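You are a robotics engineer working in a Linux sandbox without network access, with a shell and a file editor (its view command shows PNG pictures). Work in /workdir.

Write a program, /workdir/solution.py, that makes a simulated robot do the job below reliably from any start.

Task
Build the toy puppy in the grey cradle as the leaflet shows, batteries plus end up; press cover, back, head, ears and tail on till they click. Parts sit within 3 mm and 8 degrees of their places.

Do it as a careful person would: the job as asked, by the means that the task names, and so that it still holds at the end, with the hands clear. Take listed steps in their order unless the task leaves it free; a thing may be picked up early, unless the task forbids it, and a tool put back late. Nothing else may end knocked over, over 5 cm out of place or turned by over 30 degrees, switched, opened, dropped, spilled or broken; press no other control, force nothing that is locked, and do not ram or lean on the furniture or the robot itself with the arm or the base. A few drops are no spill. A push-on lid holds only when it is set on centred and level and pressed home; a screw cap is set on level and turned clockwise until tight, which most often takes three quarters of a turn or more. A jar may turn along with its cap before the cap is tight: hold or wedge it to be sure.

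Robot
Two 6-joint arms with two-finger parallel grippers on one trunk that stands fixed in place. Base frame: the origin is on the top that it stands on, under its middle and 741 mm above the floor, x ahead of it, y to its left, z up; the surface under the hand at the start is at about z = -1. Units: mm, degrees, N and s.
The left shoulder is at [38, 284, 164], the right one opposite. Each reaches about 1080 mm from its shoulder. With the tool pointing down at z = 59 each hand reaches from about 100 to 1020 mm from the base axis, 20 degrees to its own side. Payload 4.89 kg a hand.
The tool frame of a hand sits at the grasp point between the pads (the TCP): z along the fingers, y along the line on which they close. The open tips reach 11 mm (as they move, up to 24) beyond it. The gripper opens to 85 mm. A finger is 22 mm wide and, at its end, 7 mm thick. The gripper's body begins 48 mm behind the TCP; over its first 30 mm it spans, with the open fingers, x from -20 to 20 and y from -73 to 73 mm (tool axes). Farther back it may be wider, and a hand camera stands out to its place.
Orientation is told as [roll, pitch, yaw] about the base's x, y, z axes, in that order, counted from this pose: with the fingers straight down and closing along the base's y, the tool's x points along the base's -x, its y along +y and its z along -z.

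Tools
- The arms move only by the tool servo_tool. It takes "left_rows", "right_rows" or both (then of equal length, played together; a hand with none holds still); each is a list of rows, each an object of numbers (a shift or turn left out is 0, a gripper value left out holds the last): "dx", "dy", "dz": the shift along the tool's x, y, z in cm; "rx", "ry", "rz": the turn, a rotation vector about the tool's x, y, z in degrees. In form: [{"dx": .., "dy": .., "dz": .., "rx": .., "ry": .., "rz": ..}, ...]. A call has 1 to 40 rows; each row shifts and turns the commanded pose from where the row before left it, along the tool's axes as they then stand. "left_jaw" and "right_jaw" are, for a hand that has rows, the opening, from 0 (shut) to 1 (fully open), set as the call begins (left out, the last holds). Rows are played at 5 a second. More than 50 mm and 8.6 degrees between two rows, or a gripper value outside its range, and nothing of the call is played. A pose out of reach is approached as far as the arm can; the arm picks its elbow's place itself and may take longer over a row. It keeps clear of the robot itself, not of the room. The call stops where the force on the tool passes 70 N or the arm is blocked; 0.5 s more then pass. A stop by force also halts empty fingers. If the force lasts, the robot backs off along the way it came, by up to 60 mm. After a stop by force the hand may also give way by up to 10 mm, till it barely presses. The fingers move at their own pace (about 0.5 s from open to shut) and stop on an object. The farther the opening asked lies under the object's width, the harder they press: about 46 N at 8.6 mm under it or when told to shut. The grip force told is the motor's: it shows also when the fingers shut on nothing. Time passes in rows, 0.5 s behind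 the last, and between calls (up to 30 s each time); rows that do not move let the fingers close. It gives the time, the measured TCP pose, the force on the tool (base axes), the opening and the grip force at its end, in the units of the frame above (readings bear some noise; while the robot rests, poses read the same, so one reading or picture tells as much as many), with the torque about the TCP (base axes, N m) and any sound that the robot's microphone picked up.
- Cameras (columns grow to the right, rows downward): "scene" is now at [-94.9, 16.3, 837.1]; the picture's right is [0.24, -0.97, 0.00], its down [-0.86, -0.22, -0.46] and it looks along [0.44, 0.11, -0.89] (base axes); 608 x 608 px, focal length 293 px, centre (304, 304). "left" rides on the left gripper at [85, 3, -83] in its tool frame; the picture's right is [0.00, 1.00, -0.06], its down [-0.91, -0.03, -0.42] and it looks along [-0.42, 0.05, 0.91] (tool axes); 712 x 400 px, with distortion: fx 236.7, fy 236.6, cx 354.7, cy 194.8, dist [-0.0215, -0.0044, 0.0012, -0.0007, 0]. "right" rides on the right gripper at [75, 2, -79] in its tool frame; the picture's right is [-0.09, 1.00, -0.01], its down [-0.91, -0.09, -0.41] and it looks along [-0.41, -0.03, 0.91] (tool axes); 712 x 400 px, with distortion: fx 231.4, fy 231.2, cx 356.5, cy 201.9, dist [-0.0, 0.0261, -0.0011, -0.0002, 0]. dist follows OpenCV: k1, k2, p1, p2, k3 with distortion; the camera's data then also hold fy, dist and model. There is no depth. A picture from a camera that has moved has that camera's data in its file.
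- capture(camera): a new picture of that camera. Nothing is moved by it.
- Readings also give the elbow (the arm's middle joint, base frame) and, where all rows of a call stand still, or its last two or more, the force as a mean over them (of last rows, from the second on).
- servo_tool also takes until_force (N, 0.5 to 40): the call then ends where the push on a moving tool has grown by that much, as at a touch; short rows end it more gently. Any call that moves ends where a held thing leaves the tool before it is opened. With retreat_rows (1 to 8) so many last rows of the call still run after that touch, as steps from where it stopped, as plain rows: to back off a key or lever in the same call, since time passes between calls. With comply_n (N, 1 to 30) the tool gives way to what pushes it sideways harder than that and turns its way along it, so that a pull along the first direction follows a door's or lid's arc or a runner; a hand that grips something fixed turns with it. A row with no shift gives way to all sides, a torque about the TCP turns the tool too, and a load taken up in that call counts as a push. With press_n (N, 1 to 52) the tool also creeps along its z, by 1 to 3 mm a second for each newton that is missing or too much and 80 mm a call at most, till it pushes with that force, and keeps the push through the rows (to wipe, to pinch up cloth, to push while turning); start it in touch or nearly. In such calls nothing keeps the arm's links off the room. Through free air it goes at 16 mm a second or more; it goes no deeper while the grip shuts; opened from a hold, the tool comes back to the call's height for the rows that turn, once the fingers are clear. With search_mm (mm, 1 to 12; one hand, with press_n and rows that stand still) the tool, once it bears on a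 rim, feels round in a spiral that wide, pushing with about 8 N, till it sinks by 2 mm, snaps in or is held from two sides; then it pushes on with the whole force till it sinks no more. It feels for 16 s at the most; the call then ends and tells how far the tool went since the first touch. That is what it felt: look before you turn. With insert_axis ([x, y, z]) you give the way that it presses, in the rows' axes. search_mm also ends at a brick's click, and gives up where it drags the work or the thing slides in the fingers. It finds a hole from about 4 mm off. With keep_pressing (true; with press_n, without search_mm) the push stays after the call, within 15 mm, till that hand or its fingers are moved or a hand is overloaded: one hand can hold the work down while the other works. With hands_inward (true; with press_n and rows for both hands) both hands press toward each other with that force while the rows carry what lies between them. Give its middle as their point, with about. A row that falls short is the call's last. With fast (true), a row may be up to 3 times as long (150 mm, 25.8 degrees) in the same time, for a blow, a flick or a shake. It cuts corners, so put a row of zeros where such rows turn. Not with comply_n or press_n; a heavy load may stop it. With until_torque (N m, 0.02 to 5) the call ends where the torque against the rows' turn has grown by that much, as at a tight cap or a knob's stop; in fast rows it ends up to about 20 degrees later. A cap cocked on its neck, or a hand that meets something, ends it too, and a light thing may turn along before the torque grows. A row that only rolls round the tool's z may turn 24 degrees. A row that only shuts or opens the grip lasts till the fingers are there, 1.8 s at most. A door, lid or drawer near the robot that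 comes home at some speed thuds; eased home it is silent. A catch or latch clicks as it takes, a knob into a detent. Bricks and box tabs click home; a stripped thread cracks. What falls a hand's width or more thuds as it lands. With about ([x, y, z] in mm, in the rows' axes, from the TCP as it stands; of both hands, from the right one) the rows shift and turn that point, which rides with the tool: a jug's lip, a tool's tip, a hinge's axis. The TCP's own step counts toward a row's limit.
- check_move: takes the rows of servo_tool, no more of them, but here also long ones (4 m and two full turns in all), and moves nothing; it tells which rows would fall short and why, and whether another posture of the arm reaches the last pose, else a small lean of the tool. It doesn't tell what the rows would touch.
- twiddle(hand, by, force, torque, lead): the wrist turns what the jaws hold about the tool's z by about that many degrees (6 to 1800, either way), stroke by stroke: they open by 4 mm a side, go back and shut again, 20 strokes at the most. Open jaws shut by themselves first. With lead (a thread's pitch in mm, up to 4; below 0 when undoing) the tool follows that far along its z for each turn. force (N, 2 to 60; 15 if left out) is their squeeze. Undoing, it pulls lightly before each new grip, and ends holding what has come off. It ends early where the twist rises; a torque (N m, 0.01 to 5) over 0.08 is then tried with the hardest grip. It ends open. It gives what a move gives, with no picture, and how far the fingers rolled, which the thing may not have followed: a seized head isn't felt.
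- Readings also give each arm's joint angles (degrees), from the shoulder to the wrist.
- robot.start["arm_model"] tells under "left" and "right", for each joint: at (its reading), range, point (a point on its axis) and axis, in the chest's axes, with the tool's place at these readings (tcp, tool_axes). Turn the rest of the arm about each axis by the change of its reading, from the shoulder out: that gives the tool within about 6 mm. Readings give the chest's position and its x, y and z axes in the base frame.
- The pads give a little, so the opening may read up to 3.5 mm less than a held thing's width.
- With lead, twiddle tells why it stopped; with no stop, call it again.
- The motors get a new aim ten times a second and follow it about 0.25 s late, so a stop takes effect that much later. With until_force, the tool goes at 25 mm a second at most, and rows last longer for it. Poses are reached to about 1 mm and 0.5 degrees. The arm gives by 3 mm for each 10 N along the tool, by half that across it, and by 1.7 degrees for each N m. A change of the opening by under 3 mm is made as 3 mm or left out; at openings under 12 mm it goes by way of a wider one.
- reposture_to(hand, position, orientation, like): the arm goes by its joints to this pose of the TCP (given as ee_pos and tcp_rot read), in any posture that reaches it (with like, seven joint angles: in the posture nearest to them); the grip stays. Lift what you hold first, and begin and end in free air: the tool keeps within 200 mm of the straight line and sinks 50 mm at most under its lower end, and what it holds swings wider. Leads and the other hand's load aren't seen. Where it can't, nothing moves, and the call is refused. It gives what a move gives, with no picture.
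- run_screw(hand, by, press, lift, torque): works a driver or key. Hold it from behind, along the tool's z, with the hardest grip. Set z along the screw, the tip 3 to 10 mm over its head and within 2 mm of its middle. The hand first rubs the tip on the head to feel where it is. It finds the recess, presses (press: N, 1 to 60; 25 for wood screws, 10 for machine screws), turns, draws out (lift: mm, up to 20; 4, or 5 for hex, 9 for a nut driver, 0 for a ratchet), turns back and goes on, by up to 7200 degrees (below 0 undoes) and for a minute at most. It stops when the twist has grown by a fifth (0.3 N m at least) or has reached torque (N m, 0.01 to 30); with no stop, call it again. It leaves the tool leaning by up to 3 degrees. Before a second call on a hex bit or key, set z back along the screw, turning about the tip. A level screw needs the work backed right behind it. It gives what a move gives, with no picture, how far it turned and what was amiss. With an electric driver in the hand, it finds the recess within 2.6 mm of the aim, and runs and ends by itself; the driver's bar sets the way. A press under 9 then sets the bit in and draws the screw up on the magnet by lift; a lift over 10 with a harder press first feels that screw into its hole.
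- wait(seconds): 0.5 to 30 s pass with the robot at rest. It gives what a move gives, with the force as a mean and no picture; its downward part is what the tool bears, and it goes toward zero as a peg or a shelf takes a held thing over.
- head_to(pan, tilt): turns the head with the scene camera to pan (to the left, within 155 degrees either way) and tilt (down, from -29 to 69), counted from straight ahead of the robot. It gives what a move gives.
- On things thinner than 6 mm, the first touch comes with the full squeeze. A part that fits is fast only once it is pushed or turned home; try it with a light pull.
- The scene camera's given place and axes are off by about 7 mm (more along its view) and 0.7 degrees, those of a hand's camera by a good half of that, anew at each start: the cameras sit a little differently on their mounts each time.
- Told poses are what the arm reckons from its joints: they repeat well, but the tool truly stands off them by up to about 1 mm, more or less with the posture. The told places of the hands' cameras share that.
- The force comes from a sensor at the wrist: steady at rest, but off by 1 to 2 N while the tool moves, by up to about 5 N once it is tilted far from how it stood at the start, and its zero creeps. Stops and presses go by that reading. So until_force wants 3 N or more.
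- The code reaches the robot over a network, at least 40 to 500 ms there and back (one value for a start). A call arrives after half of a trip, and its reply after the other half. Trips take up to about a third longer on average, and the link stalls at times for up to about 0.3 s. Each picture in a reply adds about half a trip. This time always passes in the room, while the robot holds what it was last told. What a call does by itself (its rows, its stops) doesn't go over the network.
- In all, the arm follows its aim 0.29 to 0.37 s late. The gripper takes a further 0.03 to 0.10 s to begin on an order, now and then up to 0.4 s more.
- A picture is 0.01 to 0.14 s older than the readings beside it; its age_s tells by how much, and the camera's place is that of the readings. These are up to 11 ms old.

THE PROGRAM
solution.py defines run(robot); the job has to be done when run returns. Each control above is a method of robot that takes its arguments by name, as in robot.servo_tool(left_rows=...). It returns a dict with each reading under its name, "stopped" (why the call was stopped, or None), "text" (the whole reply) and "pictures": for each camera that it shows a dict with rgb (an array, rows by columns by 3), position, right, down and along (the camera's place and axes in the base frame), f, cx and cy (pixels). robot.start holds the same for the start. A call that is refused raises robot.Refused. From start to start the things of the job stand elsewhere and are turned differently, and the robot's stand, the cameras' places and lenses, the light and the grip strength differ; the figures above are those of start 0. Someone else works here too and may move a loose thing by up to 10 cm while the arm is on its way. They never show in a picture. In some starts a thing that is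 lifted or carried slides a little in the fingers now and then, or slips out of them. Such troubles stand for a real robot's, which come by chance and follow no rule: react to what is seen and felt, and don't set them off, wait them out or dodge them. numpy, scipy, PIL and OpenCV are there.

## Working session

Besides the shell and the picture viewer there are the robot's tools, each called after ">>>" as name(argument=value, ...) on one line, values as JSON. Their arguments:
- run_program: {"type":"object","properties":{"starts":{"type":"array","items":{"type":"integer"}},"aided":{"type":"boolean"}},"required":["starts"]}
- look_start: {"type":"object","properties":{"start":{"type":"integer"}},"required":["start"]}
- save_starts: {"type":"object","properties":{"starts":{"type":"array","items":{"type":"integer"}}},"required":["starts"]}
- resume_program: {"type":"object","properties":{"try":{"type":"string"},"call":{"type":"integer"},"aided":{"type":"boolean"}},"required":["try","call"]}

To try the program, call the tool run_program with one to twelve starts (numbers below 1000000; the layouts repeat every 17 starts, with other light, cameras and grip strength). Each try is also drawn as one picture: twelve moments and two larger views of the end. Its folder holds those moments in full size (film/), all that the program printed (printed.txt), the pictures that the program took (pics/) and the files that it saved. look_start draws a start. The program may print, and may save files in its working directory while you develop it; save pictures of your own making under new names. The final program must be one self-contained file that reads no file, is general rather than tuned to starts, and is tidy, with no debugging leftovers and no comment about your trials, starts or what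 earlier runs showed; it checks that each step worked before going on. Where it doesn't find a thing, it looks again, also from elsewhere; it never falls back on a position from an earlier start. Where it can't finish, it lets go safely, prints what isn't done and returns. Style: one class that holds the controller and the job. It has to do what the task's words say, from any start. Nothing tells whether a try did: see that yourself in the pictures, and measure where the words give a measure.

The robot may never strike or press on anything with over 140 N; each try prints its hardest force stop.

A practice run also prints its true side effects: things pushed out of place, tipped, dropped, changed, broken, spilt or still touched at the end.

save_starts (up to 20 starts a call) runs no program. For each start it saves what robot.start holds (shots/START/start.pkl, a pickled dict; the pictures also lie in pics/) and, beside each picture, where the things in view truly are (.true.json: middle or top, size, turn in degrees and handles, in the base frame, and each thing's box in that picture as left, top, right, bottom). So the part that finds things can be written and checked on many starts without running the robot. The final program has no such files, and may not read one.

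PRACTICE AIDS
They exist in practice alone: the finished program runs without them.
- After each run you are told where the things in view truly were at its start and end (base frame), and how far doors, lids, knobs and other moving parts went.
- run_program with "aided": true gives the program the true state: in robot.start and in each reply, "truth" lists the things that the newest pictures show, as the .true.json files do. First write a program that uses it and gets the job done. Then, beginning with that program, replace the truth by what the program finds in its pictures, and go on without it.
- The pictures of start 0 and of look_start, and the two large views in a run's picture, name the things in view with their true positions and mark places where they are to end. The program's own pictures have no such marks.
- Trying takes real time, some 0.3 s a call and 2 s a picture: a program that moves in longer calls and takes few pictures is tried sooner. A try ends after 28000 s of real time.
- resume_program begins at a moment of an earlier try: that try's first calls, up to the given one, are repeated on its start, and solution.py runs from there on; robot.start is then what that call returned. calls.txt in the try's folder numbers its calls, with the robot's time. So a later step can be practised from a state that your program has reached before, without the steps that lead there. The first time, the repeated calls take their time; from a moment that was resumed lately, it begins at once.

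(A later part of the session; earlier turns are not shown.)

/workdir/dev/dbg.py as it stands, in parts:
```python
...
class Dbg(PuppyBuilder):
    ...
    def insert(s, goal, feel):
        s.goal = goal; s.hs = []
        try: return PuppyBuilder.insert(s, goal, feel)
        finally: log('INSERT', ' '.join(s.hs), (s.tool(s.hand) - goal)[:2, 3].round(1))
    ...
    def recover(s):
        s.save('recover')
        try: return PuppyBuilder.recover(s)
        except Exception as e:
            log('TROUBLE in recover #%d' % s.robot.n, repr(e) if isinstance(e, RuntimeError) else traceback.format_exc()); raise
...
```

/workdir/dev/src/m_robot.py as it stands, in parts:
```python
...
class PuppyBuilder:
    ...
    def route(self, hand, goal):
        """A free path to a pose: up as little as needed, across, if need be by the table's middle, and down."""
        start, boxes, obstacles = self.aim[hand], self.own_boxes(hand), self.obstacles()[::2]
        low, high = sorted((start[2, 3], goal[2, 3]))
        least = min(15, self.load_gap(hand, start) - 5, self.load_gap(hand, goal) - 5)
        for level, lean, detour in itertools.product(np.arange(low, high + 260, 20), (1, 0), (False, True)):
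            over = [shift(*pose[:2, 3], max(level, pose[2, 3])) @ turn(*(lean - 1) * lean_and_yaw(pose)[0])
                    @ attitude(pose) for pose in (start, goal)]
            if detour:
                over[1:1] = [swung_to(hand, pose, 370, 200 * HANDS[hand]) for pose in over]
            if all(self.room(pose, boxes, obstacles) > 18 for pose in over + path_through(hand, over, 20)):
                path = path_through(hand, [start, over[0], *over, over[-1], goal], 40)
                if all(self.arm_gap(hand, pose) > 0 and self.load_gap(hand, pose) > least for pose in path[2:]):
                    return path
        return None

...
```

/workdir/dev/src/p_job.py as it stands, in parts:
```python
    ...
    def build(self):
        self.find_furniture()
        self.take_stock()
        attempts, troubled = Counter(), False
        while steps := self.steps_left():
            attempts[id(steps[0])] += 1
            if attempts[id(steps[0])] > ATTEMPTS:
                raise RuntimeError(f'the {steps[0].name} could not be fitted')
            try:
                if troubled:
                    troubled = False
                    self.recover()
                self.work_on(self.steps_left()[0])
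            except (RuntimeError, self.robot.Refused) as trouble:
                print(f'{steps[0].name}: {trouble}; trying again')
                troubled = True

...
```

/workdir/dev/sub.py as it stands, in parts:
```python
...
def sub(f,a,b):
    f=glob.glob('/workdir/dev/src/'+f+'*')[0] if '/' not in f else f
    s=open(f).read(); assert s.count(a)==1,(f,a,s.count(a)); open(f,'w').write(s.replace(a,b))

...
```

```bash
cd /workdir && cat dev/src/n_*.py dev/src/o_*.py
```

```text
    # ---- finding and measuring parts

    def screens(self, view, thing):
        """What may hide a thing in a view."""
        sight = np.linspace(middle_of(thing), view.pose[:3, 3], 12)
        near = [screen for screen in self.things(thing) + ([self.held.part] if self.held else [])
                if screen is not thing and norm(sight - middle_of(screen), axis=1).min()
                < norm(thing.mesh.half) + norm(screen.mesh.half)]
        hand = other(view.hand)
        if self.held and self.held.hand == hand:
            near.append(Record(mesh=make_mesh(gripper_solids(self.opening(hand))), pose=self.tool(hand)))
        return near

    def measure(self, views, part, spread, pivot=None, anchors=(), reaches=(6, 4, 3, 2)):
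        """Fits a part to the views, moving it about the pivot; the anchors tie the views to the world.

        Gives its pose, how well edges and colours match, and the slack: how the world is displaced
        as the first view's arm reckons.
        """
        centre = shift(*middle_of(part))
        pivot = centre if pivot is None else pivot
        pairs = list(itertools.product([part, *anchors], range(len(views))))

        def unpack(x):
            slacks = [centre @ twist(six) @ inv(centre) for six in x[6:].reshape(-1, 6)]
            pose = pivot @ twist(x) @ inv(pivot) @ part.pose
            return pose, slacks, inv(slacks[0]) @ pose if self.held and self.held.part is part else pose

        def seen(x):
            _, slacks, pose = unpack(x)
            return [inv(views[i].pose) @ slacks[i] @ (pose if thing is part else thing.pose) for thing, i in pairs]

        items = [(views[i], thing.mesh, self.screens(views[i], thing)) for thing, i in pairs]
        loose = [0.6, 0.6, 0.6, 0.1, 0.1, 0.1] if anchors else [0] * 6
        fit = fit_edges(items, seen, [*spread, *loose * len(views)], reaches)
        pose, slacks, _ = unpack(fit.x)
        own = fit.weights[fit.items < len(views)]
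        skin = np.concatenate([surface_likeness(*item, at) for item, at in zip(items[:len(views)], seen(fit.x))])
        edges, colours = own.sum() / (len(own) + 5), skin.sum() / (len(skin) + 2)
        return Record(pose=pose, slack=slacks[0], x=fit.x[:6], edges=edges, colours=colours,
                      match=edges * np.sqrt(colours) / KINDS[part.kind].match,
                      exposed=min(len(own), len(skin)) > 25)

    def leeway(self, part, sideways, upward, tilt, yaw):
        featureless = KINDS[part.kind].period == ROUND and upright(part.pose)
        return [sideways, sideways, upward, tilt, tilt, 0 if featureless else yaw]

    def floor(self, points):
        """The height of the table, a tray or the cradle's plate under the points."""
        plates = [(tray.pose, tray.half, 4) for tray in self.trays]
        plates += [(self.cradle.pose, self.cradle.mesh.half[:2], 7)] if self.cradle else []
        return self.table + sum(height * (abs(carry(inv(pose), points)[..., :2]) < half).all(-1)
                                for pose, half, height in plates)

    def free_places(self, centre, reach, step, margin):
        """Points of the floor round a centre where nothing stands within the margin."""
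        steps = np.arange(-reach, reach + 1, step)
        places = carry(centre, np.stack(np.meshgrid(steps, steps, [0.0]), -1).reshape(-1, 3))
        places[:, 2] = self.floor(places)
        obstacles = self.obstacles()
        raised = obstacles[obstacles[:, 2] > self.table + RIM + 0.5]
        return places[KDTree(raised[:, :2]).query(places[:, :2])[0] > margin]

    def candidates(self, views, name, centre, reach, most, attitudes=(np.eye(4),)):
        """Fitted guesses at where a part of that name lies."""
        mesh, found = self.meshes[name], []
        places = self.free_places(centre, reach, 4.5 if mesh.half[0] > 30 else 3, 3)
        for rest in attitudes if len(places) else ():
            for pose in guess_poses(views, mesh, rest, places, turns_of(name, mesh, rest), most):
                part = Record(kind=name, mesh=mesh, pose=pose)
                fits = [self.measure(views, part, self.leeway(part, 3, 0.3, 0, 30), reaches=(6, 4, 3, 3, 2))]
                if len(attitudes) > 1:
                    fits.append(self.measure(views, part, self.leeway(part, 3, 3, 8, 30), reaches=(8, 6, 4, 3, 3, 2)))
                part.fit = favourite(fits, 1.12)
                part.pose = part.fit.pose
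                found.append(part)
        return [part for part in found if not self.clashes(part)]

    def clashes(self, part):
        """Whether a part would lie inside a known thing."""
        gaps = KDTree(self.obstacles(part)).query(carry(part.pose, part.mesh.cloud))[0]
        return np.mean(gaps < 4) > 0.25

    def find(self, views, wanted, centre, reach, least=PLAUSIBLE, fallen=False):
        """Adds those of the wanted parts that show in the views to the known ones."""
        wanted = sorted(wanted, key=lambda name: (name == 'cover', -norm(self.meshes[name].half).round()))
        for _, alike in itertools.groupby(wanted, lambda name: name.split()[-1]):
            alike, found = list(alike), []
            for name in sorted(set(alike)):
                attitudes = rests(name, self.meshes[name])[:None if fallen else 1]
                found += self.candidates(views, name, centre, reach, 2 + len(alike), attitudes)
            for part in sorted(found, key=lambda part: -part.fit.match * (1 + 0.05 * upright(part.pose))):
                if part.kind in alike and part.fit.match > least and not self.clashes(part):
                    alike.remove(part.kind)
                    self.loose.append(part)

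    def missing(self):
        names = [step.name for step in LEAFLET]
        for part in self.loose + self.built + ([self.held.part] if self.held else []):
            names.remove(part.kind)
        return names

    def forget(self, part):
        self.loose = [thing for thing in self.loose if thing is not part]
        self.built = [thing for thing in self.built if thing is not part]

    def take_stock(self):
        """Finds the kit: the big parts lie in one tray and the small ones in the other."""
        big = [name for name in self.missing() if self.meshes[name].half[0] > 30]
        views = [self.look_round(carry(tray.pose, (0, 0, 28))) for tray in self.trays]
        backs = [max((part.fit.match for part in self.candidates(seen, 'back', tray.pose, tray.half.max(), 2)), default=0)
                 for seen, tray in zip(views, self.trays)]
        for i, (seen, tray) in enumerate(zip(views, self.trays)):
            wanted = [name for name in self.missing() if (name in big) == (i == np.argmax(backs))]
            self.find(seen, wanted, tray.pose, tray.half.max())
            self.trays[i] = fit_tray(tray, seen, self.things())

    def survey(self, spot, least=CONVINCING):
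        """Looks round a spot, forgets the parts that have left it and finds the missing ones that lie there."""
        views = self.look_round(np.array([*spot[:2], self.table + 28]))
        if len(views) < 2:
            return
        for part in self.loose + [part for part in self.built if not self.locked(part)]:
            if norm((middle_of(part) - spot)[:2]) < 170:
                fit = self.measure(views, part, self.leeway(part, 2, 0.3, 0.3, 8))
                if fit.exposed and fit.match < PLAUSIBLE:
                    self.forget(part)
        self.find(views, self.missing(), shift(*spot), 135, least, fallen=True)

    def search(self, name):
        """Looks for a missing part all over the table, beginning where the last trouble was."""
        spots = [np.array([x, self.cradle.pose[1, 3] / 2 + y, 0]) for x in (170, 410) for y in range(-480, 481, 240)]
        spots = sorted(spots + [tray.pose[:3, 3] for tray in self.trays], key=lambda spot: norm(spot - self.spot))
        for spot, least in [(spot, CONVINCING) for spot in spots] + [(self.spot, PLAUSIBLE)]:
            self.survey(spot, least)
            if any(part.kind == name for part in self.loose):
                return
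        raise LookupError(f'the {name} was not found')

    # ---- choosing grips

    def holds(self, part, choices):
        """The ways to hold a part as it lies, each with the tool's pose in the part's frame."""
        for grip in choices:
            x, y, z = (part.pose @ grip.axes)[2, :3]
            width, point = self.scale * grip.width, self.scale * grip.point
            for tilt, aside in itertools.product(TILTS, (0, 4, -4, 7, -7)) if abs(y) < 0.5 else ():
                tool = (shift(*point) @ grip.axes @ turn(y=np.degrees(np.arctan2(x, z)) + tilt) @ DOWN
                        @ shift(aside, 0, grip.depth - tip_reach(width)))
                yield Record(tool=tool, point=point, width=width,
                             cost=grip.penalty + abs(tilt) / 12 + aside ** 2 / 25 + 8 * abs(y))

    def reaches(self, hand, tool, rise, beside, margin=6):
        return all(self.arm_gap(hand, shift(z=z) @ tool, beside) > margin for z in (0, rise / 2, rise))

    def shaft_room(self, tool, width, play, obstacles):
        """The room round a hand that comes straight down to a pose and there closes its play."""
        return min(self.room(shift(z=z) @ tool, hand_boxes(width + play, width), obstacles) for z in (0, 22))

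    def first_fit(self, hand, hold, targets, obstacles):
        """The handiest of the poses at which a part held in that way can be let go, and the room there."""
        for target in sorted(targets, key=lambda target: (target @ hold.tool)[0, 0]):
            tool = target @ hold.tool
            if (tool[2, 2] < -0.4 and self.reaches(hand, tool, 90, rest_pose(other(hand)))
                    and (room := self.shaft_room(tool, hold.width, 7, obstacles)) > 1):
                return target, room
        return None, 0

    def plan(self, part, choices, targets):
        """The best hand and hold for taking a part to one of the target poses, or None."""
        obstacles, best = self.obstacles(part), Record(cost=np.inf)
        options = [(hold.cost - side * part.pose[1, 3] / 200 + self.misgiving(part.pose @ hold.tool), hand, hold)
                   for hold in self.holds(part, choices) for hand, side in HANDS.items()]
        for cost, hand, hold in sorted(options, key=lambda option: option[0]):
            pick = part.pose @ hold.tool
            if cost >= best.cost or not self.reaches(hand, pick, 115, stow_poses(other(hand))[-1]):
                continue
            stow = not self.reaches(hand, pick, 115, rest_pose(other(hand)))
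            room = self.shaft_room(pick, hold.width, 5, obstacles)
            cost += 5 * stow + 0.6 * max(0, 8 - room) + 3 * max(0, 3 - room)
            if (room > 1 and cost < best.cost
                    and box_gap(hold.tool, hand_boxes(hold.width + 5, hold.width + 5), part.mesh.bulk) > 1.5):
                target, room = self.first_fit(hand, hold, targets, obstacles)
                cost += 3 * max(0, 2 - room)
                if room and cost < best.cost:
                    best = Record(cost=cost, part=part, hand=hand, hold=hold, stow=stow, target=target)
        if best.cost == np.inf:
            return None
        pick, width = part.pose @ best.hold.tool, best.hold.width
        best.opening = width + next((play for play in (18, 12, 7)
                                     if self.shaft_room(pick, width, 1.4 * play, obstacles) > 1), 5)
        return best

    def misgiving(self, tool):
        """A penalty for grips like those that have failed."""
        return sum(4 * np.exp(-norm((tool - failed)[:3, 3]) / 8 - norm(rotation_vector(inv(tool) @ failed)) / 25)
                   for failed in self.failed_grips)

    def spare_places(self, part, rest):
        """Groups of poses with room all round at which a part can be set down in the given attitude."""
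        obstacles = self.obstacles(part)
        around, above = clearance_map(obstacles), clearance_map(obstacles[obstacles[:, 2] > self.table + 35])
        places = TABLE[::5, ::5].reshape(-1, 3).copy()
        from_base = np.hypot(places[:, 0] - 60, abs(places[:, 1]) - 420)
        kept = (places[:, 0] > 160) & (places[:, 0] < self.cradle.pose[0, 3] + 150) & (abs(places[:, 1]) < 450)
        places, from_base = places[kept & (from_base > 260)], from_base[kept & (from_base > 260)]
        places[:, 2] = self.floor(places)
        poses = [turn(z=yaw) @ standing(part.mesh, rest) for yaw in range(0, 360, 30)]
        gaps = np.array([read_map(around, places[:, None] + carry(pose, part.mesh.bulk[::7])).min(1) for pose in poses])
        merit = (3 * np.minimum(gaps, 25).max(0) + np.minimum(gaps, 25).mean(0) + np.minimum(from_base, 340) / 2
                 + np.minimum(read_map(above, places[None])[0], 110)
                 - norm(places - part.pose[:3, 3], axis=1) / 20 - 1000 * (gaps.max(0) < 6))
        for _ in range(4):
            i = merit.argmax()
            merit[norm(places - places[i], axis=1) < 70] = -np.inf
            yield [shift(*places[i]) @ pose for pose, gap in zip(poses, gaps[:, i])
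                   if gap >= np.clip(0.7 * gaps[:, i].max(), 6, 18)]

    def plan_aside(self, part):
        """A plan for setting a part down with room round it, and nearer upright if it has fallen."""
        attitudes, sort = rests(part.kind, part.mesh), KINDS[part.kind]
        now = np.argmax([rest[2, :3] @ part.pose[2, :3] for rest in attitudes])
        for rest in attitudes[:max(now, 1)]:
            for targets in self.spare_places(part, rest):
                if plan := self.plan(part, sort.grips + sort.spare, targets):
                    return plan
        return None

    def plan_step(self, step):
        """A plan for a step, or else for a move that will make it possible; and which of the two it is."""
        parts = [part for part in self.loose if part.kind == step.name]
        plans = [self.plan(part, KINDS[step.name].grips, self.seats(step)) for part in parts if upright(part.pose)]
        if any(plans):
            return min(filter(None, plans), key=lambda plan: plan.cost), True
        near = KDTree(np.vstack([carry(part.pose, part.mesh.cloud) for part in parts]))
        gaps = [near.query(carry(part.pose, part.mesh.cloud))[0].min() for part in self.loose]
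        for i in np.argsort(gaps):
            if gaps[i] < 70 and (plan := self.plan_aside(self.loose[i])):
                return plan, False
        raise RuntimeError('there is no way to grip it')

    def clear_above(self, tool, boxes):
        """The lowest pose straight above a pose at which the boxes are clear of everything."""
        obstacles = self.obstacles()
        while self.room(tool, boxes, obstacles) < 20:
            tool = shift(z=5) @ tool
        return tool

    def seats(self, step):
        """The poses, alike to the eye, in which a part sits where the leaflet shows it."""
        base = next(thing for thing in [self.cradle, *self.built] if thing.kind == step.base)
        return [base.pose @ shift(*self.scale * step.place) @ turn(z=yaw)
                for yaw in range(0, 360, KINDS[step.name].period)]

    def watch(self, hand, part):
        """A picture in which a free hand sees as much as it can of a part that the other hand holds."""
        point, obstacles, options = carry(part.pose, part.mesh.middle * [1, 1, 0.5]), self.obstacles(), []
        holder = self.tool(other(hand))
        own = unit(point - (holder @ self.mount[other(hand)])[:3, 3])
        skin = carry(part.pose, part.mesh.cloud[::len(part.mesh.cloud) // 100])
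        for azimuth, elevation in itertools.product(range(0, 360, 15), (30, 45, 60)):
            for distance in (170, 200, 240, 290):
                tool = viewpoint(point, distance, azimuth, elevation)
                if (all(self.arm_gap(hand, tool, shift(z=z) @ holder) > 12 for z in (0, -50, 40))
                        and self.room(tool, self.own_boxes(hand), obstacles) > 20):
                    view = Record(hand=hand, pose=tool @ self.mount[hand], mount=self.mount[hand],
                                  gripper=self.open_gripper)
                    shown = unhidden(view, carry(inv(view.pose), skin), self.screens(view, part)).mean()
                    apart = norm(np.cross(own, unit(point - view.pose[:3, 3])))
                    options.append((shown * apart * (0.5 + abs(view.pose[:3, 2] @ holder[:3, 1])) / distance, tool))
                    break
        for _, tool in sorted(options, key=lambda option: -option[0])[:8]:
            if self.travel(hand, tool, 76):
                return self.look(hand)
        return None
```

```bash
cd /workdir && cat dev/dbg.py dev/x1.py dev/mk.sh dev/sm.py dev/sub.py dev/sv.py dev/tr.py
```

```text
import pickle, time, os, glob, traceback
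np.set_printoptions(precision=2, suppress=True, linewidth=200)
LOG = open('log.txt', 'w')
def log(*a):
    print(*a, file=LOG, flush=True)
def pp(T):
    return '%s %s' % (T[:3, 3].round(1), rotation_vector(T).round(1))
def pt(T):
    l, y = lean_and_yaw(T); return '%s lean %s yaw %.1f' % (T[:3, 3].round(1), l[:2].round(1), y)
class Spy:
    def __init__(s, r): s.r = r; s.start = r.start; s.Refused = r.Refused; s.last = None; s.n = 0
    def __getattr__(s, k):
        def f(**kw):
            s.n += 1; s.last = getattr(s.r, k)(**kw); return s.last
        return f
_fit = fit_edges
class Dbg(PuppyBuilder):
    shots = 0
    def look(s, hand):
        v = PuppyBuilder.look(s, hand); r = s.robot.last; v.name = 's%03d' % s.shots; v.truth = r.get('truth'); s.shots += 1
        p = dict(r['pictures'][hand], truth=r.get('truth'), cam=hand, tools={hand: v.tool, other(hand): s.tool(other(hand))}, jaws={hand: v.opening}, mount=v.mount,
                 things=[(t.kind, t.pose) for t in s.things()], scale=s.scale, held=s.held and (s.held.hand, s.held.part.kind, s.held.pose), table=s.table, trays=s.trays)
        p['rgb'] = cv2.imencode('.png', p['rgb'])[1]; pickle.dump(p, open(v.name + '.pkl', 'wb')); log('   look', v.name, hand, '#%d' % s.robot.n)
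        return v
    def play(s, hand, poses, opening=None, **o):
        ok = PuppyBuilder.play(s, hand, poses, opening, **o); r = s.readings
        ex = {k: v for k, v in r.items() if not k.startswith(('left_', 'right_', 'chest', 'head', 'stopped')) and 'joints allow' not in k and k not in ('text', 'time', 'truth', 'pictures')}
        log('   #%d t%.0f' % (s.robot.n, r['time']), hand[0], len(poses), pt(poses[-1]), 'err', (s.tool(hand) - poses[-1])[:3, 3].round(1), 'F', s.force(hand), 'w', r[hand + '_grip_width'], {k: v for k, v in o.items() if k != 'insert_axis'} or '', '' if ok else 'NOT', (r['stopped'] or '').replace('the force on the tool changed by as much as was asked','FORCE')[:200], ex or '')
        return ok
    def calibrate(s, views, pose, scale):
        global fit_edges
        def f(*a):
            r = _fit(*a); log('calib', len(views), r.weights.mean(), r.x[:19], 'slack', r.x[19:].reshape(-1, 3)[:-2].std(), r.x[-6:], 'doubt', r.doubt[:19]); return r
        fit_edges = f; ok = PuppyBuilder.calibrate(s, views, pose, scale); fit_edges = _fit
        log('scale', s.scale * 170, ok and pp(s.cradle.pose), s.focal)
        return ok
    quiet = False
    def measure(s, views, part, *a, **k):
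        f = PuppyBuilder.measure(s, views, part, *a, **k); c = shift(*part.pose[:3, 3])
        f.text = '%s %s x %s e %.2f c %.2f m %.2f %s' % (part.kind, ','.join(v.name for v in views), f.x.round(1), f.edges, f.colours, f.match, '' if (f.slack == np.eye(4)).all() else 'slack %s' % (inv(c) @ f.slack @ c)[:3, 3].round(1))
        if s.quiet is False: log('   fit', f.text)
        else: s.quiet.append(f)
        return f
    def hush(s, f, *a, **k):
        old, s.quiet = s.quiet, []
        try: return f(s, *a, **k)
        finally: s.fits, s.quiet = s.quiet, old
    def candidates(s, *a, **k):
        r = s.hush(PuppyBuilder.candidates, *a, **k)
        log('   cand', a[1], [(middle_of(p).round().tolist(), round(float(p.pose[2, 2]), 1), round(float(p.fit.match), 2)) for p in sorted(r, key=lambda p: -p.fit.match)[:3]]); return r
    def track_held(s):
        h = s.held; old = h.pose
        try: s.hush(PuppyBuilder.track_held)
        finally: log('TRACK' if h.pose is not old or s.fits[0].match < 1 else '   track', h.part.kind, 'first %.2f best %.2f' % (s.fits[0].match, max(f.match for f in s.fits)), (carry(h.pose, h.hold.point) - carry(old, h.hold.point)).round(1), rotation_vector(h.pose @ inv(old)).round(1))
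    def line_up(s, seat):
        h = s.held; old = h.pose; r = s.hush(PuppyBuilder.line_up, seat); log('   ' + s.fits[0].text)
        log('LINE', [round(float(f.match), 2) for f in s.fits], (carry(h.pose, h.hold.point) - carry(old, h.hold.point)).round(1), rotation_vector(h.pose @ inv(old)).round(1)); return r
    def inspect(s, part, seat):
        r = s.hush(PuppyBuilder.inspect, part, seat); c = shift(*part.mesh.middle)
        log('INSPECT', part.kind, r, pp(inv(seat @ c) @ part.pose @ c), [round(float(f.match), 2) for f in s.fits], 'snap' * s.snapped); return r
    def survey(s, spot, *a):
        log('SURVEY', spot.round(), s.missing()); s.hush(PuppyBuilder.survey, spot, *a); log('SURVEYED', s.missing(), [(f.text[:3], round(float(f.match), 2)) for f in s.fits if f.exposed])
    def insert(s, goal, feel):
        s.goal = goal; s.hs = []
        try: return PuppyBuilder.insert(s, goal, feel)
        finally: log('INSERT', ' '.join(s.hs), (s.tool(s.hand) - goal)[:2, 3].round(1))
    def press_on(s, hand, part):
        s.hs = []; s.save('press_on'); PuppyBuilder.press_on(s, hand, part); log('PRESS_ON', ' '.join(s.hs))
    def press(s, hand, force, **o):
        s.hand = hand
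        if not s.hs: s.hs.append('touch:%.1f' % (s.tool(hand) - s.goal)[2, 3])
        PuppyBuilder.press(s, hand, force, **o); s.hs.append('%s%d(%.0f):%.1f%s' % ('S' * len(o), force, s.force(hand)[2], (s.tool(hand) - s.goal)[2, 3], '*' * ('heard' in s.readings)))
    def save(s, tag):
        d = {k: v for k, v in s.__dict__.items() if k not in ('robot', 'readings', 'fits')}; d['steps'] = [next(i for i, q in enumerate(LEAFLET) if q is p.step) for p in s.built]
        pickle.dump(d, open('state_%d.pk' % s.robot.n, 'wb')); log('STATE', tag, s.robot.n)
    def pick(s, plan):
        log('PLAN #%d t%.0f cpu%.0f' % (s.robot.n, s.readings['time'], time.process_time()), plan.part.kind, pp(plan.part.pose), plan.hand, 'cost %.1f' % plan.cost, pt(plan.hold.tool), 'stow' * plan.stow, 'w %.1f open %.1f' % (plan.hold.width, plan.opening))
        return PuppyBuilder.pick(s, plan)
    def work_on(s, step):
        s.save('work ' + step.name)
        try: return PuppyBuilder.work_on(s, step)
        except Exception as e:
            log('TROUBLE #%d' % s.robot.n, repr(e) if isinstance(e, RuntimeError) else traceback.format_exc()); raise
    def recover(s):
        s.save('recover')
        try: return PuppyBuilder.recover(s)
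        except Exception as e:
            log('TROUBLE in recover #%d' % s.robot.n, repr(e) if isinstance(e, RuntimeError) else traceback.format_exc()); raise
def make(robot, state=None, cls=Dbg):
    if not state: return cls(Spy(robot))
    b = cls.__new__(cls); b.__dict__.update(pickle.load(open(state, 'rb'))); b.robot = Spy(robot); b.readings = robot.start; b.robot.n = int(state.split('_')[-1][:-3])
    b.meshes = make_meshes(b.scale)
    for t in b.things() + ([b.held.part] if b.held else []): t.mesh = b.meshes[t.kind]
    for p, i in zip(b.built, b.steps): p.step = LEAFLET[i]
    cls.find_furniture = cls.take_stock = lambda s: None
    return b
def run(robot):
    make(robot).run()
#!/bin/bash
cd /workdir; cat dev/src/[a-y]_*.py dev/dbg.py $1 > solution.py; python3 -m py_compile solution.py; python3 -m pyflakes solution.py 2>/dev/null | head
import sys,re,glob
import numpy as np
# short summary: only what is out of the ordinary
for d in sys.argv[1:]:
    print('==',d); k=''; worst=[0,0,9]; clicks=[]
    for l in open(d+'/log.txt'):
        l=' '.join(l.split()).replace('[ ','[').replace(' ]',']'); V=[np.array(re.findall(r'-?[\d.]+(?:e-?\d+)?',x),float) for x in re.findall(r'\[([-\d. ,e]*)\]',l)]
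        if l.startswith('PLAN'): k=re.match(r'PLAN (#\d+) \S+ \S+ ([a-z ]+) ',l).expand(r'\1 \2')
        elif l.startswith('INSERT'):
            m=re.search(r'(\d+)\((\d+)\):\S+\*',l); clicks+=[k.split()[1][:2]+(m[2] if m else '')]*bool(m)
            t=re.search(r'touch:(\S+)',l)
            if not t or abs(float(t[1]))>(9.5 if 'head' in k else 2.6) or '45(' in l: print(k,l[:170])
        elif l.startswith('INSPECT'):
            worst=[max(worst[0],np.linalg.norm(V[0])),max(worst[1],np.linalg.norm(V[1])),min(worst[2],V[2].max())]
            if 'False' in l or np.linalg.norm(V[0])>1.8 or np.linalg.norm(V[1])>4 or V[2].max()<1: print(k,l[:150])
        elif l.startswith('LINE'):
            if np.linalg.norm(V[1])>1.5 or np.linalg.norm(V[2])>2.5 or V[0].max()<1 or len(V[0])<2: print(k,l[:150])
        elif l.startswith(('TRACK','TROUBLE','SURVEY','PRESS','File','NOTE')) or 'Error' in l: print(k,l[:130])
        elif ' NOT ' in l and 'FORCE' not in l or l.endswith('NOT'): print(k,l[:250])
    print('worst',np.round(worst,1),' '.join(clicks))
import glob
def sub(f,a,b):
    f=glob.glob('/workdir/dev/src/'+f+'*')[0] if '/' not in f else f
    s=open(f).read(); assert s.count(a)==1,(f,a,s.count(a)); open(f,'w').write(s.replace(a,b))

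def between(f,a,b,new):
    f=glob.glob('/workdir/dev/src/'+f+'*')[0] if '/' not in f else f
    s=open(f).read(); i=s.index(a); j=s.index(b,i); open(f,'w').write(s[:i]+new+s[j:])
exec(open('/workdir/dev/off.py').read())
# sv.py run size radius name...   (radius 0: whole; name 12 or 12:kind ; trailing + draws models)
d=glob.glob('runs/'+sys.argv[1].replace('_','_start'))[0]; size=int(sys.argv[2]); R=float(sys.argv[3]); ims=[]; ms=None
for a in sys.argv[4:]:
    n,_,k=a.rstrip('+').partition(':'); v=loadv(d+'/s%03d.pkl'%int(n)); r=v.raw; ms=ms or make_meshes(r['scale'])
    T=[Record(kind=q,pose=p,mesh=ms[q]) for q,p in r['things']]
    if r['held']: T.append(Record(kind=r['held'][1],mesh=ms[r['held'][1]],pose=r['tools'][r['held'][0]]@r['held'][2]))
    c=middle_of([t for t in T if t.kind.startswith(k)][-1]) if not k.startswith('@') else np.array(eval(k[1:]),float)
    ims.append(draw(v,T if a[-1]=='+' else (),crop=(c,R),size=size) if R else draw(v,T if a[-1]=='+' else (),s=size/712))
cv2.imwrite('/tmp/a.jpg',tile(ims,min(len(ims),max(1,1300//size))))
import sys,pickle,glob
prev={}
for f in sorted(glob.glob(sys.argv[1]+'/s*.pkl')):
    p=pickle.load(open(f,'rb')); cnt={}
    for t in p.get('truth') or []:
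        cnt[t['name']]=cnt.get(t['name'],0)+1; k=(t['name'],cnt[t['name']]); v=(t['centre'],t['yaw'],t['tilt'])
        if k in prev and prev[k]!=v and (len(sys.argv)<3 or any(a in k[0] for a in sys.argv[2:])): print(f.split('/')[-1],k,v)
        prev[k]=v
```

```bash
cd /workdir && python3 dev/sm.py runs/016_start16; cat runs/016_start16/printed.txt | head -20
cat > /tmp/e.py <<'E'
import sys; sys.path.insert(0,'/workdir/dev')
from sub import *
sub('m_',"least = min(15, self.load_gap","least = min(4, self.load_gap")
sub('p_',"""                if troubled:
                    troubled = False
                    self.recover()
""","""                if troubled:
                    self.recover()
                    troubled = False
""")
E
python3 /tmp/e.py; bash dev/mk.sh dev/x1.py
```

```text
== runs/016_start16
#42 belly TROUBLE #52 RuntimeError('the left hand did not get to its place')
#42 belly TROUBLE in recover #53 RuntimeError('the left hand did not get to its place')
#42 belly TROUBLE in recover #53 RuntimeError('the left hand did not get to its place')
#42 belly TROUBLE in recover #53 RuntimeError('the left hand did not get to its place')
#42 belly TROUBLE in recover #53 RuntimeError('the left hand did not get to its place')
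#42 belly TROUBLE in recover #53 RuntimeError('the left hand did not get to its place')
#42 belly TROUBLE in recover #53 RuntimeError('the left hand did not get to its place')
#42 belly TROUBLE in recover #53 RuntimeError('the left hand did not get to its place')
#42 belly TROUBLE in recover #53 RuntimeError('the left hand did not get to its place')
worst [0 0 9] 
belly: the left hand did not get to its place; trying again
belly: the left hand did not get to its place; trying again
belly: the left hand did not get to its place; trying again
belly: the left hand did not get to its place; trying again
belly: the left hand did not get to its place; trying again
belly: the left hand did not get to its place; trying again
belly: the left hand did not get to its place; trying again
belly: the left hand did not get to its place; trying again
belly: the left hand did not get to its place; trying again
Stopped: the belly could not be fitted
Not done: belly not fitted, gearbox not fitted, battery not fitted, battery not fitted, cover not fitted, left leg not fitted, left leg not fitted, right leg not fitted, right leg not fitted, back not fitted, tail not fitted, collar not fitted, head not fitted, ear not fitted, ear not fitted
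```

>>> run_program(starts=[16,12,13,14,15,11], aided=true)

```text
start 16: the program ran to its end; ended at 1130 s after 457 calls; force stops 0; side effects: none; picture: runs/017_start16/film.png
truly, at the start (base frame, mm): belly shell middle [226.0, 416.0, 24.0], turned -79.0 degrees; tested gearbox middle [313.0, 373.0, 44.0], turned 12.0 degrees; green battery middle [322.0, -103.0, 29.0], turned 66.0 degrees; green battery middle [352.0, -120.0, 29.0], turned -57.0 degrees; left leg middle [174.0, -86.0, 43.0], turned 45.0 degrees; left leg middle [259.0, -83.0, 43.0], turned 84.0 degrees; right leg middle [162.0, -185.0, 43.0], turned 175.0 degrees; right leg middle [225.0, -177.0, 43.0], turned -129.0 degrees; red collar middle [345.0, -271.0, 7.0], turned 76.0 degrees; battery cover middle [355.0, -192.0, 13.0], turned -136.0 degrees; back shell middle [371.0, 480.0, 47.0], turned 106.0 degrees; puppy head middle [287.0, 507.0, 30.0], turned 115.0 degrees; puppy tail middle [271.0, -232.0, 27.0], turned 58.0 degrees; body tray middle [304.0, 443.0, 4.0], turned -71.0 degrees
truly, at the end (base frame, mm): belly shell middle [292.0, 123.0, 71.0], turned -87.0 degrees; left leg middle [252.0, 180.0, 48.0], turned -87.0 degrees; left leg middle [258.0, 69.0, 48.0], turned -87.0 degrees; right leg middle [326.0, 185.0, 48.0], turned -86.0 degrees; right leg middle [333.0, 74.0, 48.0], turned -87.0 degrees; red collar middle [288.0, 182.0, 153.0], turned -72.0 degrees; back shell middle [292.0, 123.0, 126.0], turned -87.0 degrees; puppy head middle [288.0, 194.0, 186.0], turned -88.0 degrees; brown ear middle [303.0, 179.0, 222.0], turned -92.0 degrees; brown ear middle [275.0, 178.0, 222.0], turned -87.0 degrees; puppy tail middle [296.0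, 56.0, 173.0], turned -86.0 degrees; body tray middle [304.0, 443.0, 4.0], turned -71.0 degrees
cover: it is no longer where it was; trying again
The puppy is built.

start 12: the program ran to its end; ended at 647 s after 216 calls; force stops 0; side effects: none; picture: runs/017_start12/film.png
truly, at the start (base frame, mm): belly shell middle [265.0, 405.0, 20.0], turned -133.0 degrees; tested gearbox middle [313.0, 321.0, 37.0], turned -26.0 degrees; green battery middle [385.0, -170.0, 24.0], turned 89.0 degrees; green battery middle [384.0, -221.0, 24.0], turned -38.0 degrees; left leg middle [284.0, -175.0, 36.0], turned -26.0 degrees; left leg middle [174.0, -242.0, 37.0], turned 124.0 degrees; right leg middle [205.0, -167.0, 36.0], turned -78.0 degrees; right leg middle [252.0, -247.0, 36.0], turned 6.0 degrees; red collar middle [338.0, -357.0, 5.0], turned 138.0 degrees; battery cover middle [370.0, -292.0, 10.0], turned -32.0 degrees; back shell middle [403.0, 325.0, 40.0], turned 63.0 degrees; puppy head middle [370.0, 420.0, 25.0], turned -118.0 degrees; brown ear middle [209.0, -320.0, 15.0], turned 41.0 degrees; puppy tail middle [278.0, -317.0, 23.0], turned 32.0 degrees; body tray middle [331.0, 361.0, 3.0], turned -124.0 degrees
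truly, at the end (base frame, mm): belly shell middle [306.0, 65.0, 60.0], turned -94.0 degrees; tested gearbox middle [307.0, 82.0, 83.0], turned 176.0 degrees; green battery middle [310.0, 6.0, 68.0], turned -105.0 degrees; green battery middle [294.0, 7.0, 68.0], turned -32.0 degrees; left leg middle [284.0, -175.0, 37.0], turned -26.0 degrees; left leg middle [174.0, -242.0, 37.0], turned 124.0 degrees; right leg middle [205.0, -167.0, 37.0], turned -78.0 degrees; right leg middle [252.0, -247.0, 37.0], turned 6.0 degrees; red collar middle [338.0, -357.0, 5.0], turned 138.0 degrees; battery cover middle [370.0, -292.0, 10.0], turned -32.0 degrees; back shell middle [403.0, 325.0, 40.0], turned 63.0 degrees; brown ear middle [168.0, -313.0, 15.0], turned 66.0 degrees; brown ear middle [209.0, -320.0, 15.0], turned 41.0 degrees; puppy tail middle [278.0, -317.0, 23.0], turned 32.0 degrees; body tray middle [331.0, 361.0, 3.0], turned -124.0 degrees
cover: there is no way to grip it; trying again
cover: there is no way to grip it; trying again
cover: there is no way to grip it; trying again
cover: there is no way to grip it; trying again
cover: there is no way to grip it; trying again
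cover: there is no way to grip it; trying again
cover: there is no way to grip it; trying again
cover: there is no way to grip it; trying again
cover: there is no way to grip it; trying again
Stopped: the cover could not be fitted
Not done: cover not fitted, left leg not fitted, left leg not fitted, right leg not fitted, right leg not fitted, back not fitted, tail not fitted, collar not fitted, head not fitted, ear not fitted, ear not fitted

start 13: the program ran to its end; ended at 760 s after 253 calls; force stops 0; side effects: none; picture: runs/017_start13/film.png
truly, at the start (base frame, mm): belly shell middle [224.0, 330.0, 21.0], turned 89.0 degrees; tested gearbox middle [298.0, 278.0, 40.0], turned -10.0 degrees; green battery middle [369.0, -148.0, 25.0], turned 179.0 degrees; green battery middle [368.0, -192.0, 25.0], turned -143.0 degrees; left leg middle [282.0, -171.0, 39.0], turned 87.0 degrees; left leg middle [194.0, -281.0, 39.0], turned 46.0 degrees; right leg middle [185.0, -192.0, 39.0], turned 98.0 degrees; right leg middle [286.0, -263.0, 39.0], turned 37.0 degrees; red collar middle [384.0, -366.0, 5.0], turned 156.0 degrees; battery cover middle [371.0, -252.0, 10.0], turned -168.0 degrees; back shell middle [409.0, 315.0, 43.0], turned 87.0 degrees; puppy head middle [326.0, 380.0, 26.0], turned -15.0 degrees; puppy tail middle [316.0, -353.0, 24.0], turned 134.0 degrees; body tray middle [310.0, 325.0, 2.0], turned -93.0 degrees
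truly, at the end (base frame, mm): belly shell middle [334.0, 17.0, 66.0], turned -91.0 degrees; tested gearbox middle [334.0, 35.0, 90.0], turned 180.0 degrees; green battery middle [343.0, -48.0, 75.0], turned -171.0 degrees; green battery middle [325.0, -48.0, 75.0], turned -133.0 degrees; left leg middle [282.0, -171.0, 39.0], turned 87.0 degrees; left leg middle [194.0, -281.0, 39.0], turned 46.0 degrees; right leg middle [185.0, -192.0, 39.0], turned 98.0 degrees; right leg middle [286.0, -263.0, 39.0], turned 37.0 degrees; red collar middle [384.0, -366.0, 5.0], turned 156.0 degrees; battery cover middle [371.0, -252.0, 10.0], turned -168.0 degrees; back shell middle [409.0, 315.0, 43.0], turned 87.0 degrees; puppy head middle [326.0, 380.0, 26.0], turned -15.0 degrees; brown ear middle [203.0, -330.0, 15.0], turned -107.0 degrees; brown ear middle [246.0, -338.0, 15.0], turned 34.0 degrees; puppy tail middle [316.0, -353.0, 24.0], turned 134.0 degrees; body tray middle [310.0, 325.0, 2.0], turned -93.0 degrees
Stopped: the cover was not found
Not done: cover not fitted, left leg not fitted, left leg not fitted, right leg not fitted, right leg not fitted, back not fitted, tail not fitted, collar not fitted, head not fitted, ear not fitted, ear not fitted

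start 14: the program ran to its end; ended at 1153 s after 461 calls; force stops 0; side effects: none; picture: runs/017_start14/film.png
truly, at the start (base frame, mm): belly shell middle [211.0, 245.0, 15.0], turned -83.0 degrees; tested gearbox middle [292.0, 225.0, 34.0], turned -158.0 degrees; green battery middle [399.0, -275.0, 20.0], turned 124.0 degrees; green battery middle [443.0, -298.0, 20.0], turned 9.0 degrees; left leg middle [261.0, -352.0, 33.0], turned -69.0 degrees; left leg middle [343.0, -289.0, 33.0], turned -132.0 degrees; right leg middle [297.0, -410.0, 33.0], turned 138.0 degrees; right leg middle [339.0, -368.0, 33.0], turned 178.0 degrees; red collar middle [474.0, -396.0, -1.0], turned 58.0 degrees; battery cover middle [445.0, -356.0, 4.0], turned -50.0 degrees; back shell middle [370.0, 278.0, 37.0], turned 96.0 degrees; puppy head middle [284.0, 345.0, 21.0], turned 93.0 degrees; brown ear middle [308.0, -500.0, 9.0], turned 167.0 degrees; brown ear middle [357.0, -428.0, 9.0], turned 117.0 degrees; puppy tail middle [413.0, -427.0, 18.0], turned 92.0 degrees; puppy leaflet middle [641.0, -137.0, 116.0], turned -89.0 degrees
truly, at the end (base frame, mm): belly shell middle [309.0, -74.0, 60.0], turned -86.0 degrees; left leg middle [278.0, -126.0, 38.0], turned -85.0 degrees; left leg middle [269.0, -20.0, 38.0], turned -85.0 degrees; right leg middle [340.0, -14.0, 38.0], turned -86.0 degrees; right leg middle [348.0, -121.0, 38.0], turned -86.0 degrees; red collar middle [305.0, -18.0, 138.0], turned 52.0 degrees; back shell middle [309.0, -74.0, 113.0], turned -86.0 degrees; puppy head middle [304.0, -6.0, 170.0], turned -86.0 degrees; brown ear middle [318.0, -20.0, 205.0], turned 95.0 degrees; brown ear middle [292.0,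 -22.0, 205.0], turned -91.0 degrees; puppy tail middle [314.0, -138.0, 157.0], turned -85.0 degrees; limb tray middle [369.0, -376.0, -3.0], turned -63.0 degrees
The puppy is built.

start 15: the program ran to its end; ended at 1259 s after 498 calls; force stops 0; side effects: none; picture: runs/017_start15/film.png
truly, at the start (base frame, mm): belly shell middle [226.0, -414.0, 19.0], turned 89.0 degrees; tested gearbox middle [300.0, -454.0, 38.0], turned 11.0 degrees; green battery middle [393.0, 280.0, 24.0], turned -43.0 degrees; green battery middle [365.0, 213.0, 24.0], turned 143.0 degrees; left leg middle [272.0, 280.0, 37.0], turned -179.0 degrees; left leg middle [280.0, 209.0, 37.0], turned 118.0 degrees; right leg middle [200.0, 298.0, 37.0], turned -101.0 degrees; right leg middle [176.0, 190.0, 37.0], turned -135.0 degrees; red collar middle [374.0, 79.0, 3.0], turned -125.0 degrees; battery cover middle [360.0, 138.0, 8.0], turned 57.0 degrees; back shell middle [389.0, -386.0, 41.0], turned 81.0 degrees; puppy head middle [317.0, -309.0, 25.0], turned 158.0 degrees; brown ear middle [138.0, 128.0, 13.0], turned 121.0 degrees; brown ear middle [212.0, 119.0, 13.0], turned 129.0 degrees; puppy tail middle [301.0, 121.0, 22.0], turned -178.0 degrees; puppy leaflet middle [582.0, -182.0, 119.0], turned -84.0 degrees
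truly, at the end (base frame, mm): belly shell middle [287.0, -124.0, 63.0], turned -89.0 degrees; left leg middle [252.0, -68.0, 41.0], turned -90.0 degrees; left leg middle [254.0, -172.0, 42.0], turned -90.0 degrees; right leg middle [322.0, -172.0, 42.0], turned -90.0 degrees; right leg middle [321.0, -68.0, 41.0], turned -89.0 degrees; red collar middle [287.0, -68.0, 140.0], turned 66.0 degrees; back shell middle [287.0, -124.0, 115.0], turned -89.0 degrees; puppy head middle [286.0, -57.0, 171.0], turned -89.0 degrees; brown ear middle [300.0, -71.0, 205.0], turned 91.0 degrees; brown ear middle [274.0, -71.0, 206.0], turned -88.0 degrees; puppy tail middle [288.0, -187.0, 159.0], turned -90.0 degrees; body tray middle [308.0, -408.0, 1.0], turned -91.0 degrees
battery: it has slid too far in the fingers; trying again
The puppy is built.

start 11: the program ran to its end; ended at 1014 s after 441 calls; force stops 0; side effects: none; picture: runs/017_start11/film.png
truly, at the start (base frame, mm): belly shell middle [233.0, 258.0, 18.0], turned 96.0 degrees; tested gearbox middle [305.0, 186.0, 36.0], turned -166.0 degrees; green battery middle [431.0, -182.0, 23.0], turned 83.0 degrees; green battery middle [403.0, -237.0, 23.0], turned -136.0 degrees; left leg middle [334.0, -271.0, 35.0], turned -162.0 degrees; left leg middle [338.0, -223.0, 35.0], turned 107.0 degrees; right leg middle [261.0, -220.0, 35.0], turned -69.0 degrees; right leg middle [249.0, -305.0, 35.0], turned -96.0 degrees; red collar middle [412.0, -384.0, 4.0], turned -176.0 degrees; battery cover middle [399.0, -304.0, 8.0], turned 41.0 degrees; back shell middle [388.0, 237.0, 39.0], turned 75.0 degrees; puppy head middle [315.0, 299.0, 23.0], turned -123.0 degrees; brown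 ear middle [231.0, -375.0, 13.0], turned -44.0 degrees; brown ear middle [321.0, -338.0, 13.0], turned -37.0 degrees; puppy tail middle [364.0, -369.0, 21.0], turned -100.0 degrees; puppy leaflet middle [616.0, 85.0, 134.0], turned -83.0 degrees
truly, at the end (base frame, mm): belly shell middle [311.0, -6.0, 59.0], turned -84.0 degrees; left leg middle [273.0, 42.0, 39.0], turned -83.0 degrees; left leg middle [283.0, -56.0, 39.0], turned -83.0 degrees; right leg middle [338.0, 49.0, 39.0], turned -84.0 degrees; right leg middle [349.0, -48.0, 39.0], turned -83.0 degrees; red collar middle [306.0, 45.0, 131.0], turned 112.0 degrees; back shell middle [311.0, -6.0, 108.0], turned -84.0 degrees; puppy head middle [304.0, 56.0, 161.0], turned -84.0 degrees; brown ear middle [318.0, 44.0, 193.0], turned 98.0 degrees; brown ear middle [294.0, 41.0, 193.0], turned 96.0 degrees; puppy tail middle [318.0, -66.0, 149.0], turned -84.0 degrees
The puppy is built.
```

```bash
cd /workdir; python3 dev/sm.py runs/017_start{16,14,15,11}; for s in 12 13; do echo == $s; grep -n "cand cover" runs/017_start$s/log.txt | cut -c1-200 | head -8; done; for s in 16 14 15 11; do grep -h "cand cover\|fit cover" runs/017_start$s/log.txt | cut -c1-170 | head -4; done
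```

```text
== runs/017_start16
#42 belly TRACK belly first 0.39 best 1.77 [-0.1 -0. 1.8] [1.3 30.2 -1.9]
#42 belly #62 t185 l 8 [307.8 123. 105.2] lean [-3.6 41.8] yaw -178.8 err [0.3 0.4 -9.1] F [-1.36 -1.48 2.92] w 48.1 {'press_n': 8} NOT
#42 belly INSERT touch:9.8 8(3):0.7 1(1):0.7 [0.1 0.3]
#143 cover TROUBLE #149 RuntimeError('it is no longer where it was')
#143 cover SURVEY [355. -192. 13.] ['cover']
#143 cover SURVEYED [] [('rig', 1.85), ('lef', 2.13), ('tai', 1.72), ('col', 2.16), ('ear', 2.26)]
#344 collar TRACK collar first 2.74 best 2.74 [-1.2 -0.3 1.6] [-0. 0.3 0.]
#369 head LINE [1.95] [-0. 0.3 -0.6] [0.1 2.5 0.]
#369 head INSERT touch:10.9 8(6):8.9 14(12):7.7 10(10):7.7 17(15):6.6 24(22):5.5 31(29):4.9 38(34):0.5* 1(5):0.6 [0.9 -1.4]
#427 ear LINE [2.29, 2.06, 2.12, 1.88, 1.36] [-0.1 -0. 0.3] [0.4 0.3 2.6]
worst [1.5 1.9 1.6] co29 ba22 ta23 he34 ea23 ea16
== runs/017_start14
#121 battery INSERT touch:35.0 8(7):34.7 14(13):34.6 22(21):33.7 1(3):33.9 [0.4 0.1]
#121 battery TRACK battery first 2.40 best 2.45 [-0.5 -0. -0.7] [0.6 5.5 -0.]
#159 cover TRACK cover first 0.92 best 0.92 [0. 0. 0.] [-0. -0. -0.]
#402 ear INSERT touch:5.5 8(7):5.4 14(13):5.2 22(18):-0.5* 1(3):-0.3 [-0. 0.2]
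worst [1.2 2.3 1.4] co22 ba28 ta30 he20 ea18 ea23
== runs/017_start15
#42 belly LINE [1.7] [-0.9 0.3 0.2] [0.2 -0.4 0.1]
#42 belly #62 t197 l 8 [288.4 -156.5 90.5] lean [11.7 0.3] yaw 90.3 err [-0.4 -0.1 -8.9] F [0.13 1.08 3.98] w 58.5 {'press_n': 8} NOT
#42 belly INSERT touch:9.2 8(4):0.3 1(1):0.3 [-0.1 0.]
#93 battery INSERT touch:34.7 8(7):34.6 14(13):34.4 22(19):30.3 1(3):30.7 [0.1 -1.1]
#93 battery TRACK battery first 1.14 best 1.90 [-1.3 0.2 -1.5] [0.1 16. -0.]
#93 battery TROUBLE #118 RuntimeError('it has slid too far in the fingers')
#93 battery SURVEY [165. 14. 20.] ['battery']
#93 battery SURVEYED [] [('ear', 2.36), ('ear', 2.27)]
#185 cover TRACK cover first 0.81 best 0.87 [0. 0. 0.] [0. 0. -0.]
#185 cover LINE [0.98, 0.92, 0.93, 0.41, 0.49] [-0.7 0.1 0.4] [-0. -0.6 0.2]
#214 left leg LINE [1.79, 1.88, 1.54, 1.58, 1.4] [-2.2 0.3 2.3] [0. -0.3 0.4]
#214 left leg INSERT touch:3.8 8(5):-1.9 1(2):-1.9 [-0.8 0.4]
#314 back TRACK back first 2.17 best 2.17 [-0.2 -0. 3.] [-0.2 -0.2 -0.1]
#342 tail LINE [1.52, 1.52, 1.41, 0.87, 0.52] [-1.5 0.2 0.6] [-0.2 -0.1 -0.2]
#370 collar TRACK collar first 0.93 best 0.98 [0. 0. 0.] [-0. 0. 0.]
#426 ear INSERT touch:6.4 8(7):6.3 14(13):6.2 22(21):6.0 1(4):4.9 [0.1 0.3]
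#426 ear INSERT touch:4.4 S12(8):0.3 8(8):0.3 10(10):0.1 17(16):-0.1 24(22):-1.2* 1(4):-0.7 [-1.5 3.2]
#468 ear TRACK ear first 0.87 best 1.78 [0.7 0.1 3.] [-0.3 -2.7 0.4]
#468 ear LINE [2.0, 2.04, 1.65, 1.81, 1.01] [-0.9 0.2 1.2] [-0.2 1.1 -1.]
worst [1.2 1.6 1.4] co23 ba22 ta22 he34 ea22 ea22
== runs/017_start11
#117 battery LINE [2.03, 1.54, 2.16, 1.53, 1.81] [1.9 -0.4 -2.1] [-0.2 -0.8 -0.]
#219 right leg TRACK right leg first 2.68 best 2.68 [0.2 -0.4 -0.9] [3.2 0.4 1.5]
#383 ear INSPECT ear True [-0.5 1.1 -1.4] [-0.8 -0.1 -1.2] [2.49, 2.17, 1.48] snap
worst [1.8 1.9 1.8] co15 ba36 ta22 he27 ea22 ea16
== 12
57:   cand cover [([186.0, -151.0, 9.0], 1.0, 0.42), ([185.0, -148.0, 9.0], 1.0, 0.27), ([256.0, -152.0, 9.0], 1.0, 0.22)]
213:   cand cover [([546.0, -25.0, 11.0], -0.3, 1.26), ([546.0, -35.0, 11.0], -0.3, 1.25), ([546.0, -48.0, 11.0], -0.3, 1.24)]
== 13
57:   cand cover [([265.0, -171.0, 10.0], 1.0, 0.18), ([255.0, -173.0, 10.0], 1.0, 0.15), ([258.0, -271.0, 10.0], 1.0, 0.13)]
216:   cand cover [([334.0, -104.0, 17.0], -0.1, 0.34), ([334.0, 124.0, 3.0], 1.0, 0.33), ([336.0, -102.0, 20.0], 0.1, 0.27)]
227:   cand cover [([269.0, -132.0, 18.0], -0.2, 0.24), ([316.0, -78.0, 19.0], 0.3, 0.23), ([305.0, -94.0, 6.0], -1.0, 0.14)]
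238:   cand cover [([542.0, -207.0, 13.0], 0.1, 0.74), ([542.0, -214.0, 14.0], -0.1, 0.73), ([543.0, -246.0, 16.0], 0.0, 0.69)]
249:   cand cover [([269.0, -172.0, 23.0], -0.1, 0.3), ([269.0, -182.0, 20.0], 0.0, 0.2), ([195.0, -170.0, 13.0], 0.1, 0.18)]
260:   cand cover [([266.0, -175.0, 20.0], -0.1, 0.3), ([265.0, -171.0, 14.0], -0.0, 0.27), ([169.0, -278.0, 17.0], 0.1, 0.27)]
272:   cand cover [([335.0, 125.0, 5.0], 0.1, 0.81), ([335.0, 125.0, 6.0], 1.0, 0.73), ([334.0, 136.0, 12.0], 0.1, 0.69)]
283:   cand cover [([190.0, 387.0, 3.0], 0.4, 0.78), ([182.0, 223.0, 2.0], 1.0, 0.72), ([191.0, 213.0, 4.0], 1.0, 0.68)]
   cand cover [([355.0, -192.0, 13.0], 1.0, 1.14), ([368.0, -193.0, 13.0], 1.0, 0.44), ([367.0, -205.0, 13.0], 1.0, 0.44)]
   fit cover s050 x [ 0.1 -0.2  0.   0.   0.  -0.2] e 0.58 c 0.20 m 0.86 
   cand cover [([363.0, -185.0, 13.0], 1.0, 0.41)]
   fit cover s051 x [ 0.1 -0.3  0.   0.   0.   0. ] e 0.41 c 0.15 m 0.53 
   cand cover [([445.0, -357.0, 4.0], 1.0, 1.14), ([455.0, -349.0, 4.0], 1.0, 0.53), ([457.0, -358.0, 4.0], 1.0, 0.49)]
   fit cover s053 x [0.1 0.2 0.  0.  0.  0. ] e 0.72 c 0.20 m 1.07 
   cand cover [([445.0, -357.0, 4.0], 1.0, 1.07)]
   fit cover s054 x [-0.   0.2  0.   0.   0.   0.1] e 0.59 c 0.22 m 0.92 
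   cand cover [([360.0, 138.0, 8.0], 1.0, 1.62), ([366.0, 135.0, 8.0], 1.0, 0.97), ([363.0, 127.0, 8.0], 1.0, 0.61)]
   fit cover s061 x [ 0.3  0.7  0.   0.   0.  -0.1] e 0.68 c 0.46 m 1.53 
   cand cover [([361.0, 139.0, 8.0], 1.0, 1.53)]
   fit cover s062 x [-0.1 -0.2  0.   0.   0.  -0. ] e 0.62 c 0.46 m 1.39 
   cand cover [([399.0, -304.0, 7.0], 1.0, 1.7), ([404.0, -311.0, 7.0], 1.0, 1.0), ([404.0, -311.0, 7.0], 1.0, 1.0)]
   fit cover s050 x [ 0.4  0.1  0.   0.   0.  -0.1] e 0.62 c 0.89 m 1.97 
   cand cover [([399.0, -304.0, 7.0], 1.0, 1.92)]
   fit cover s051 x [-0.6 -0.1  0.   0.   0.  -0.3] e 0.51 c 0.66 m 1.38 
```

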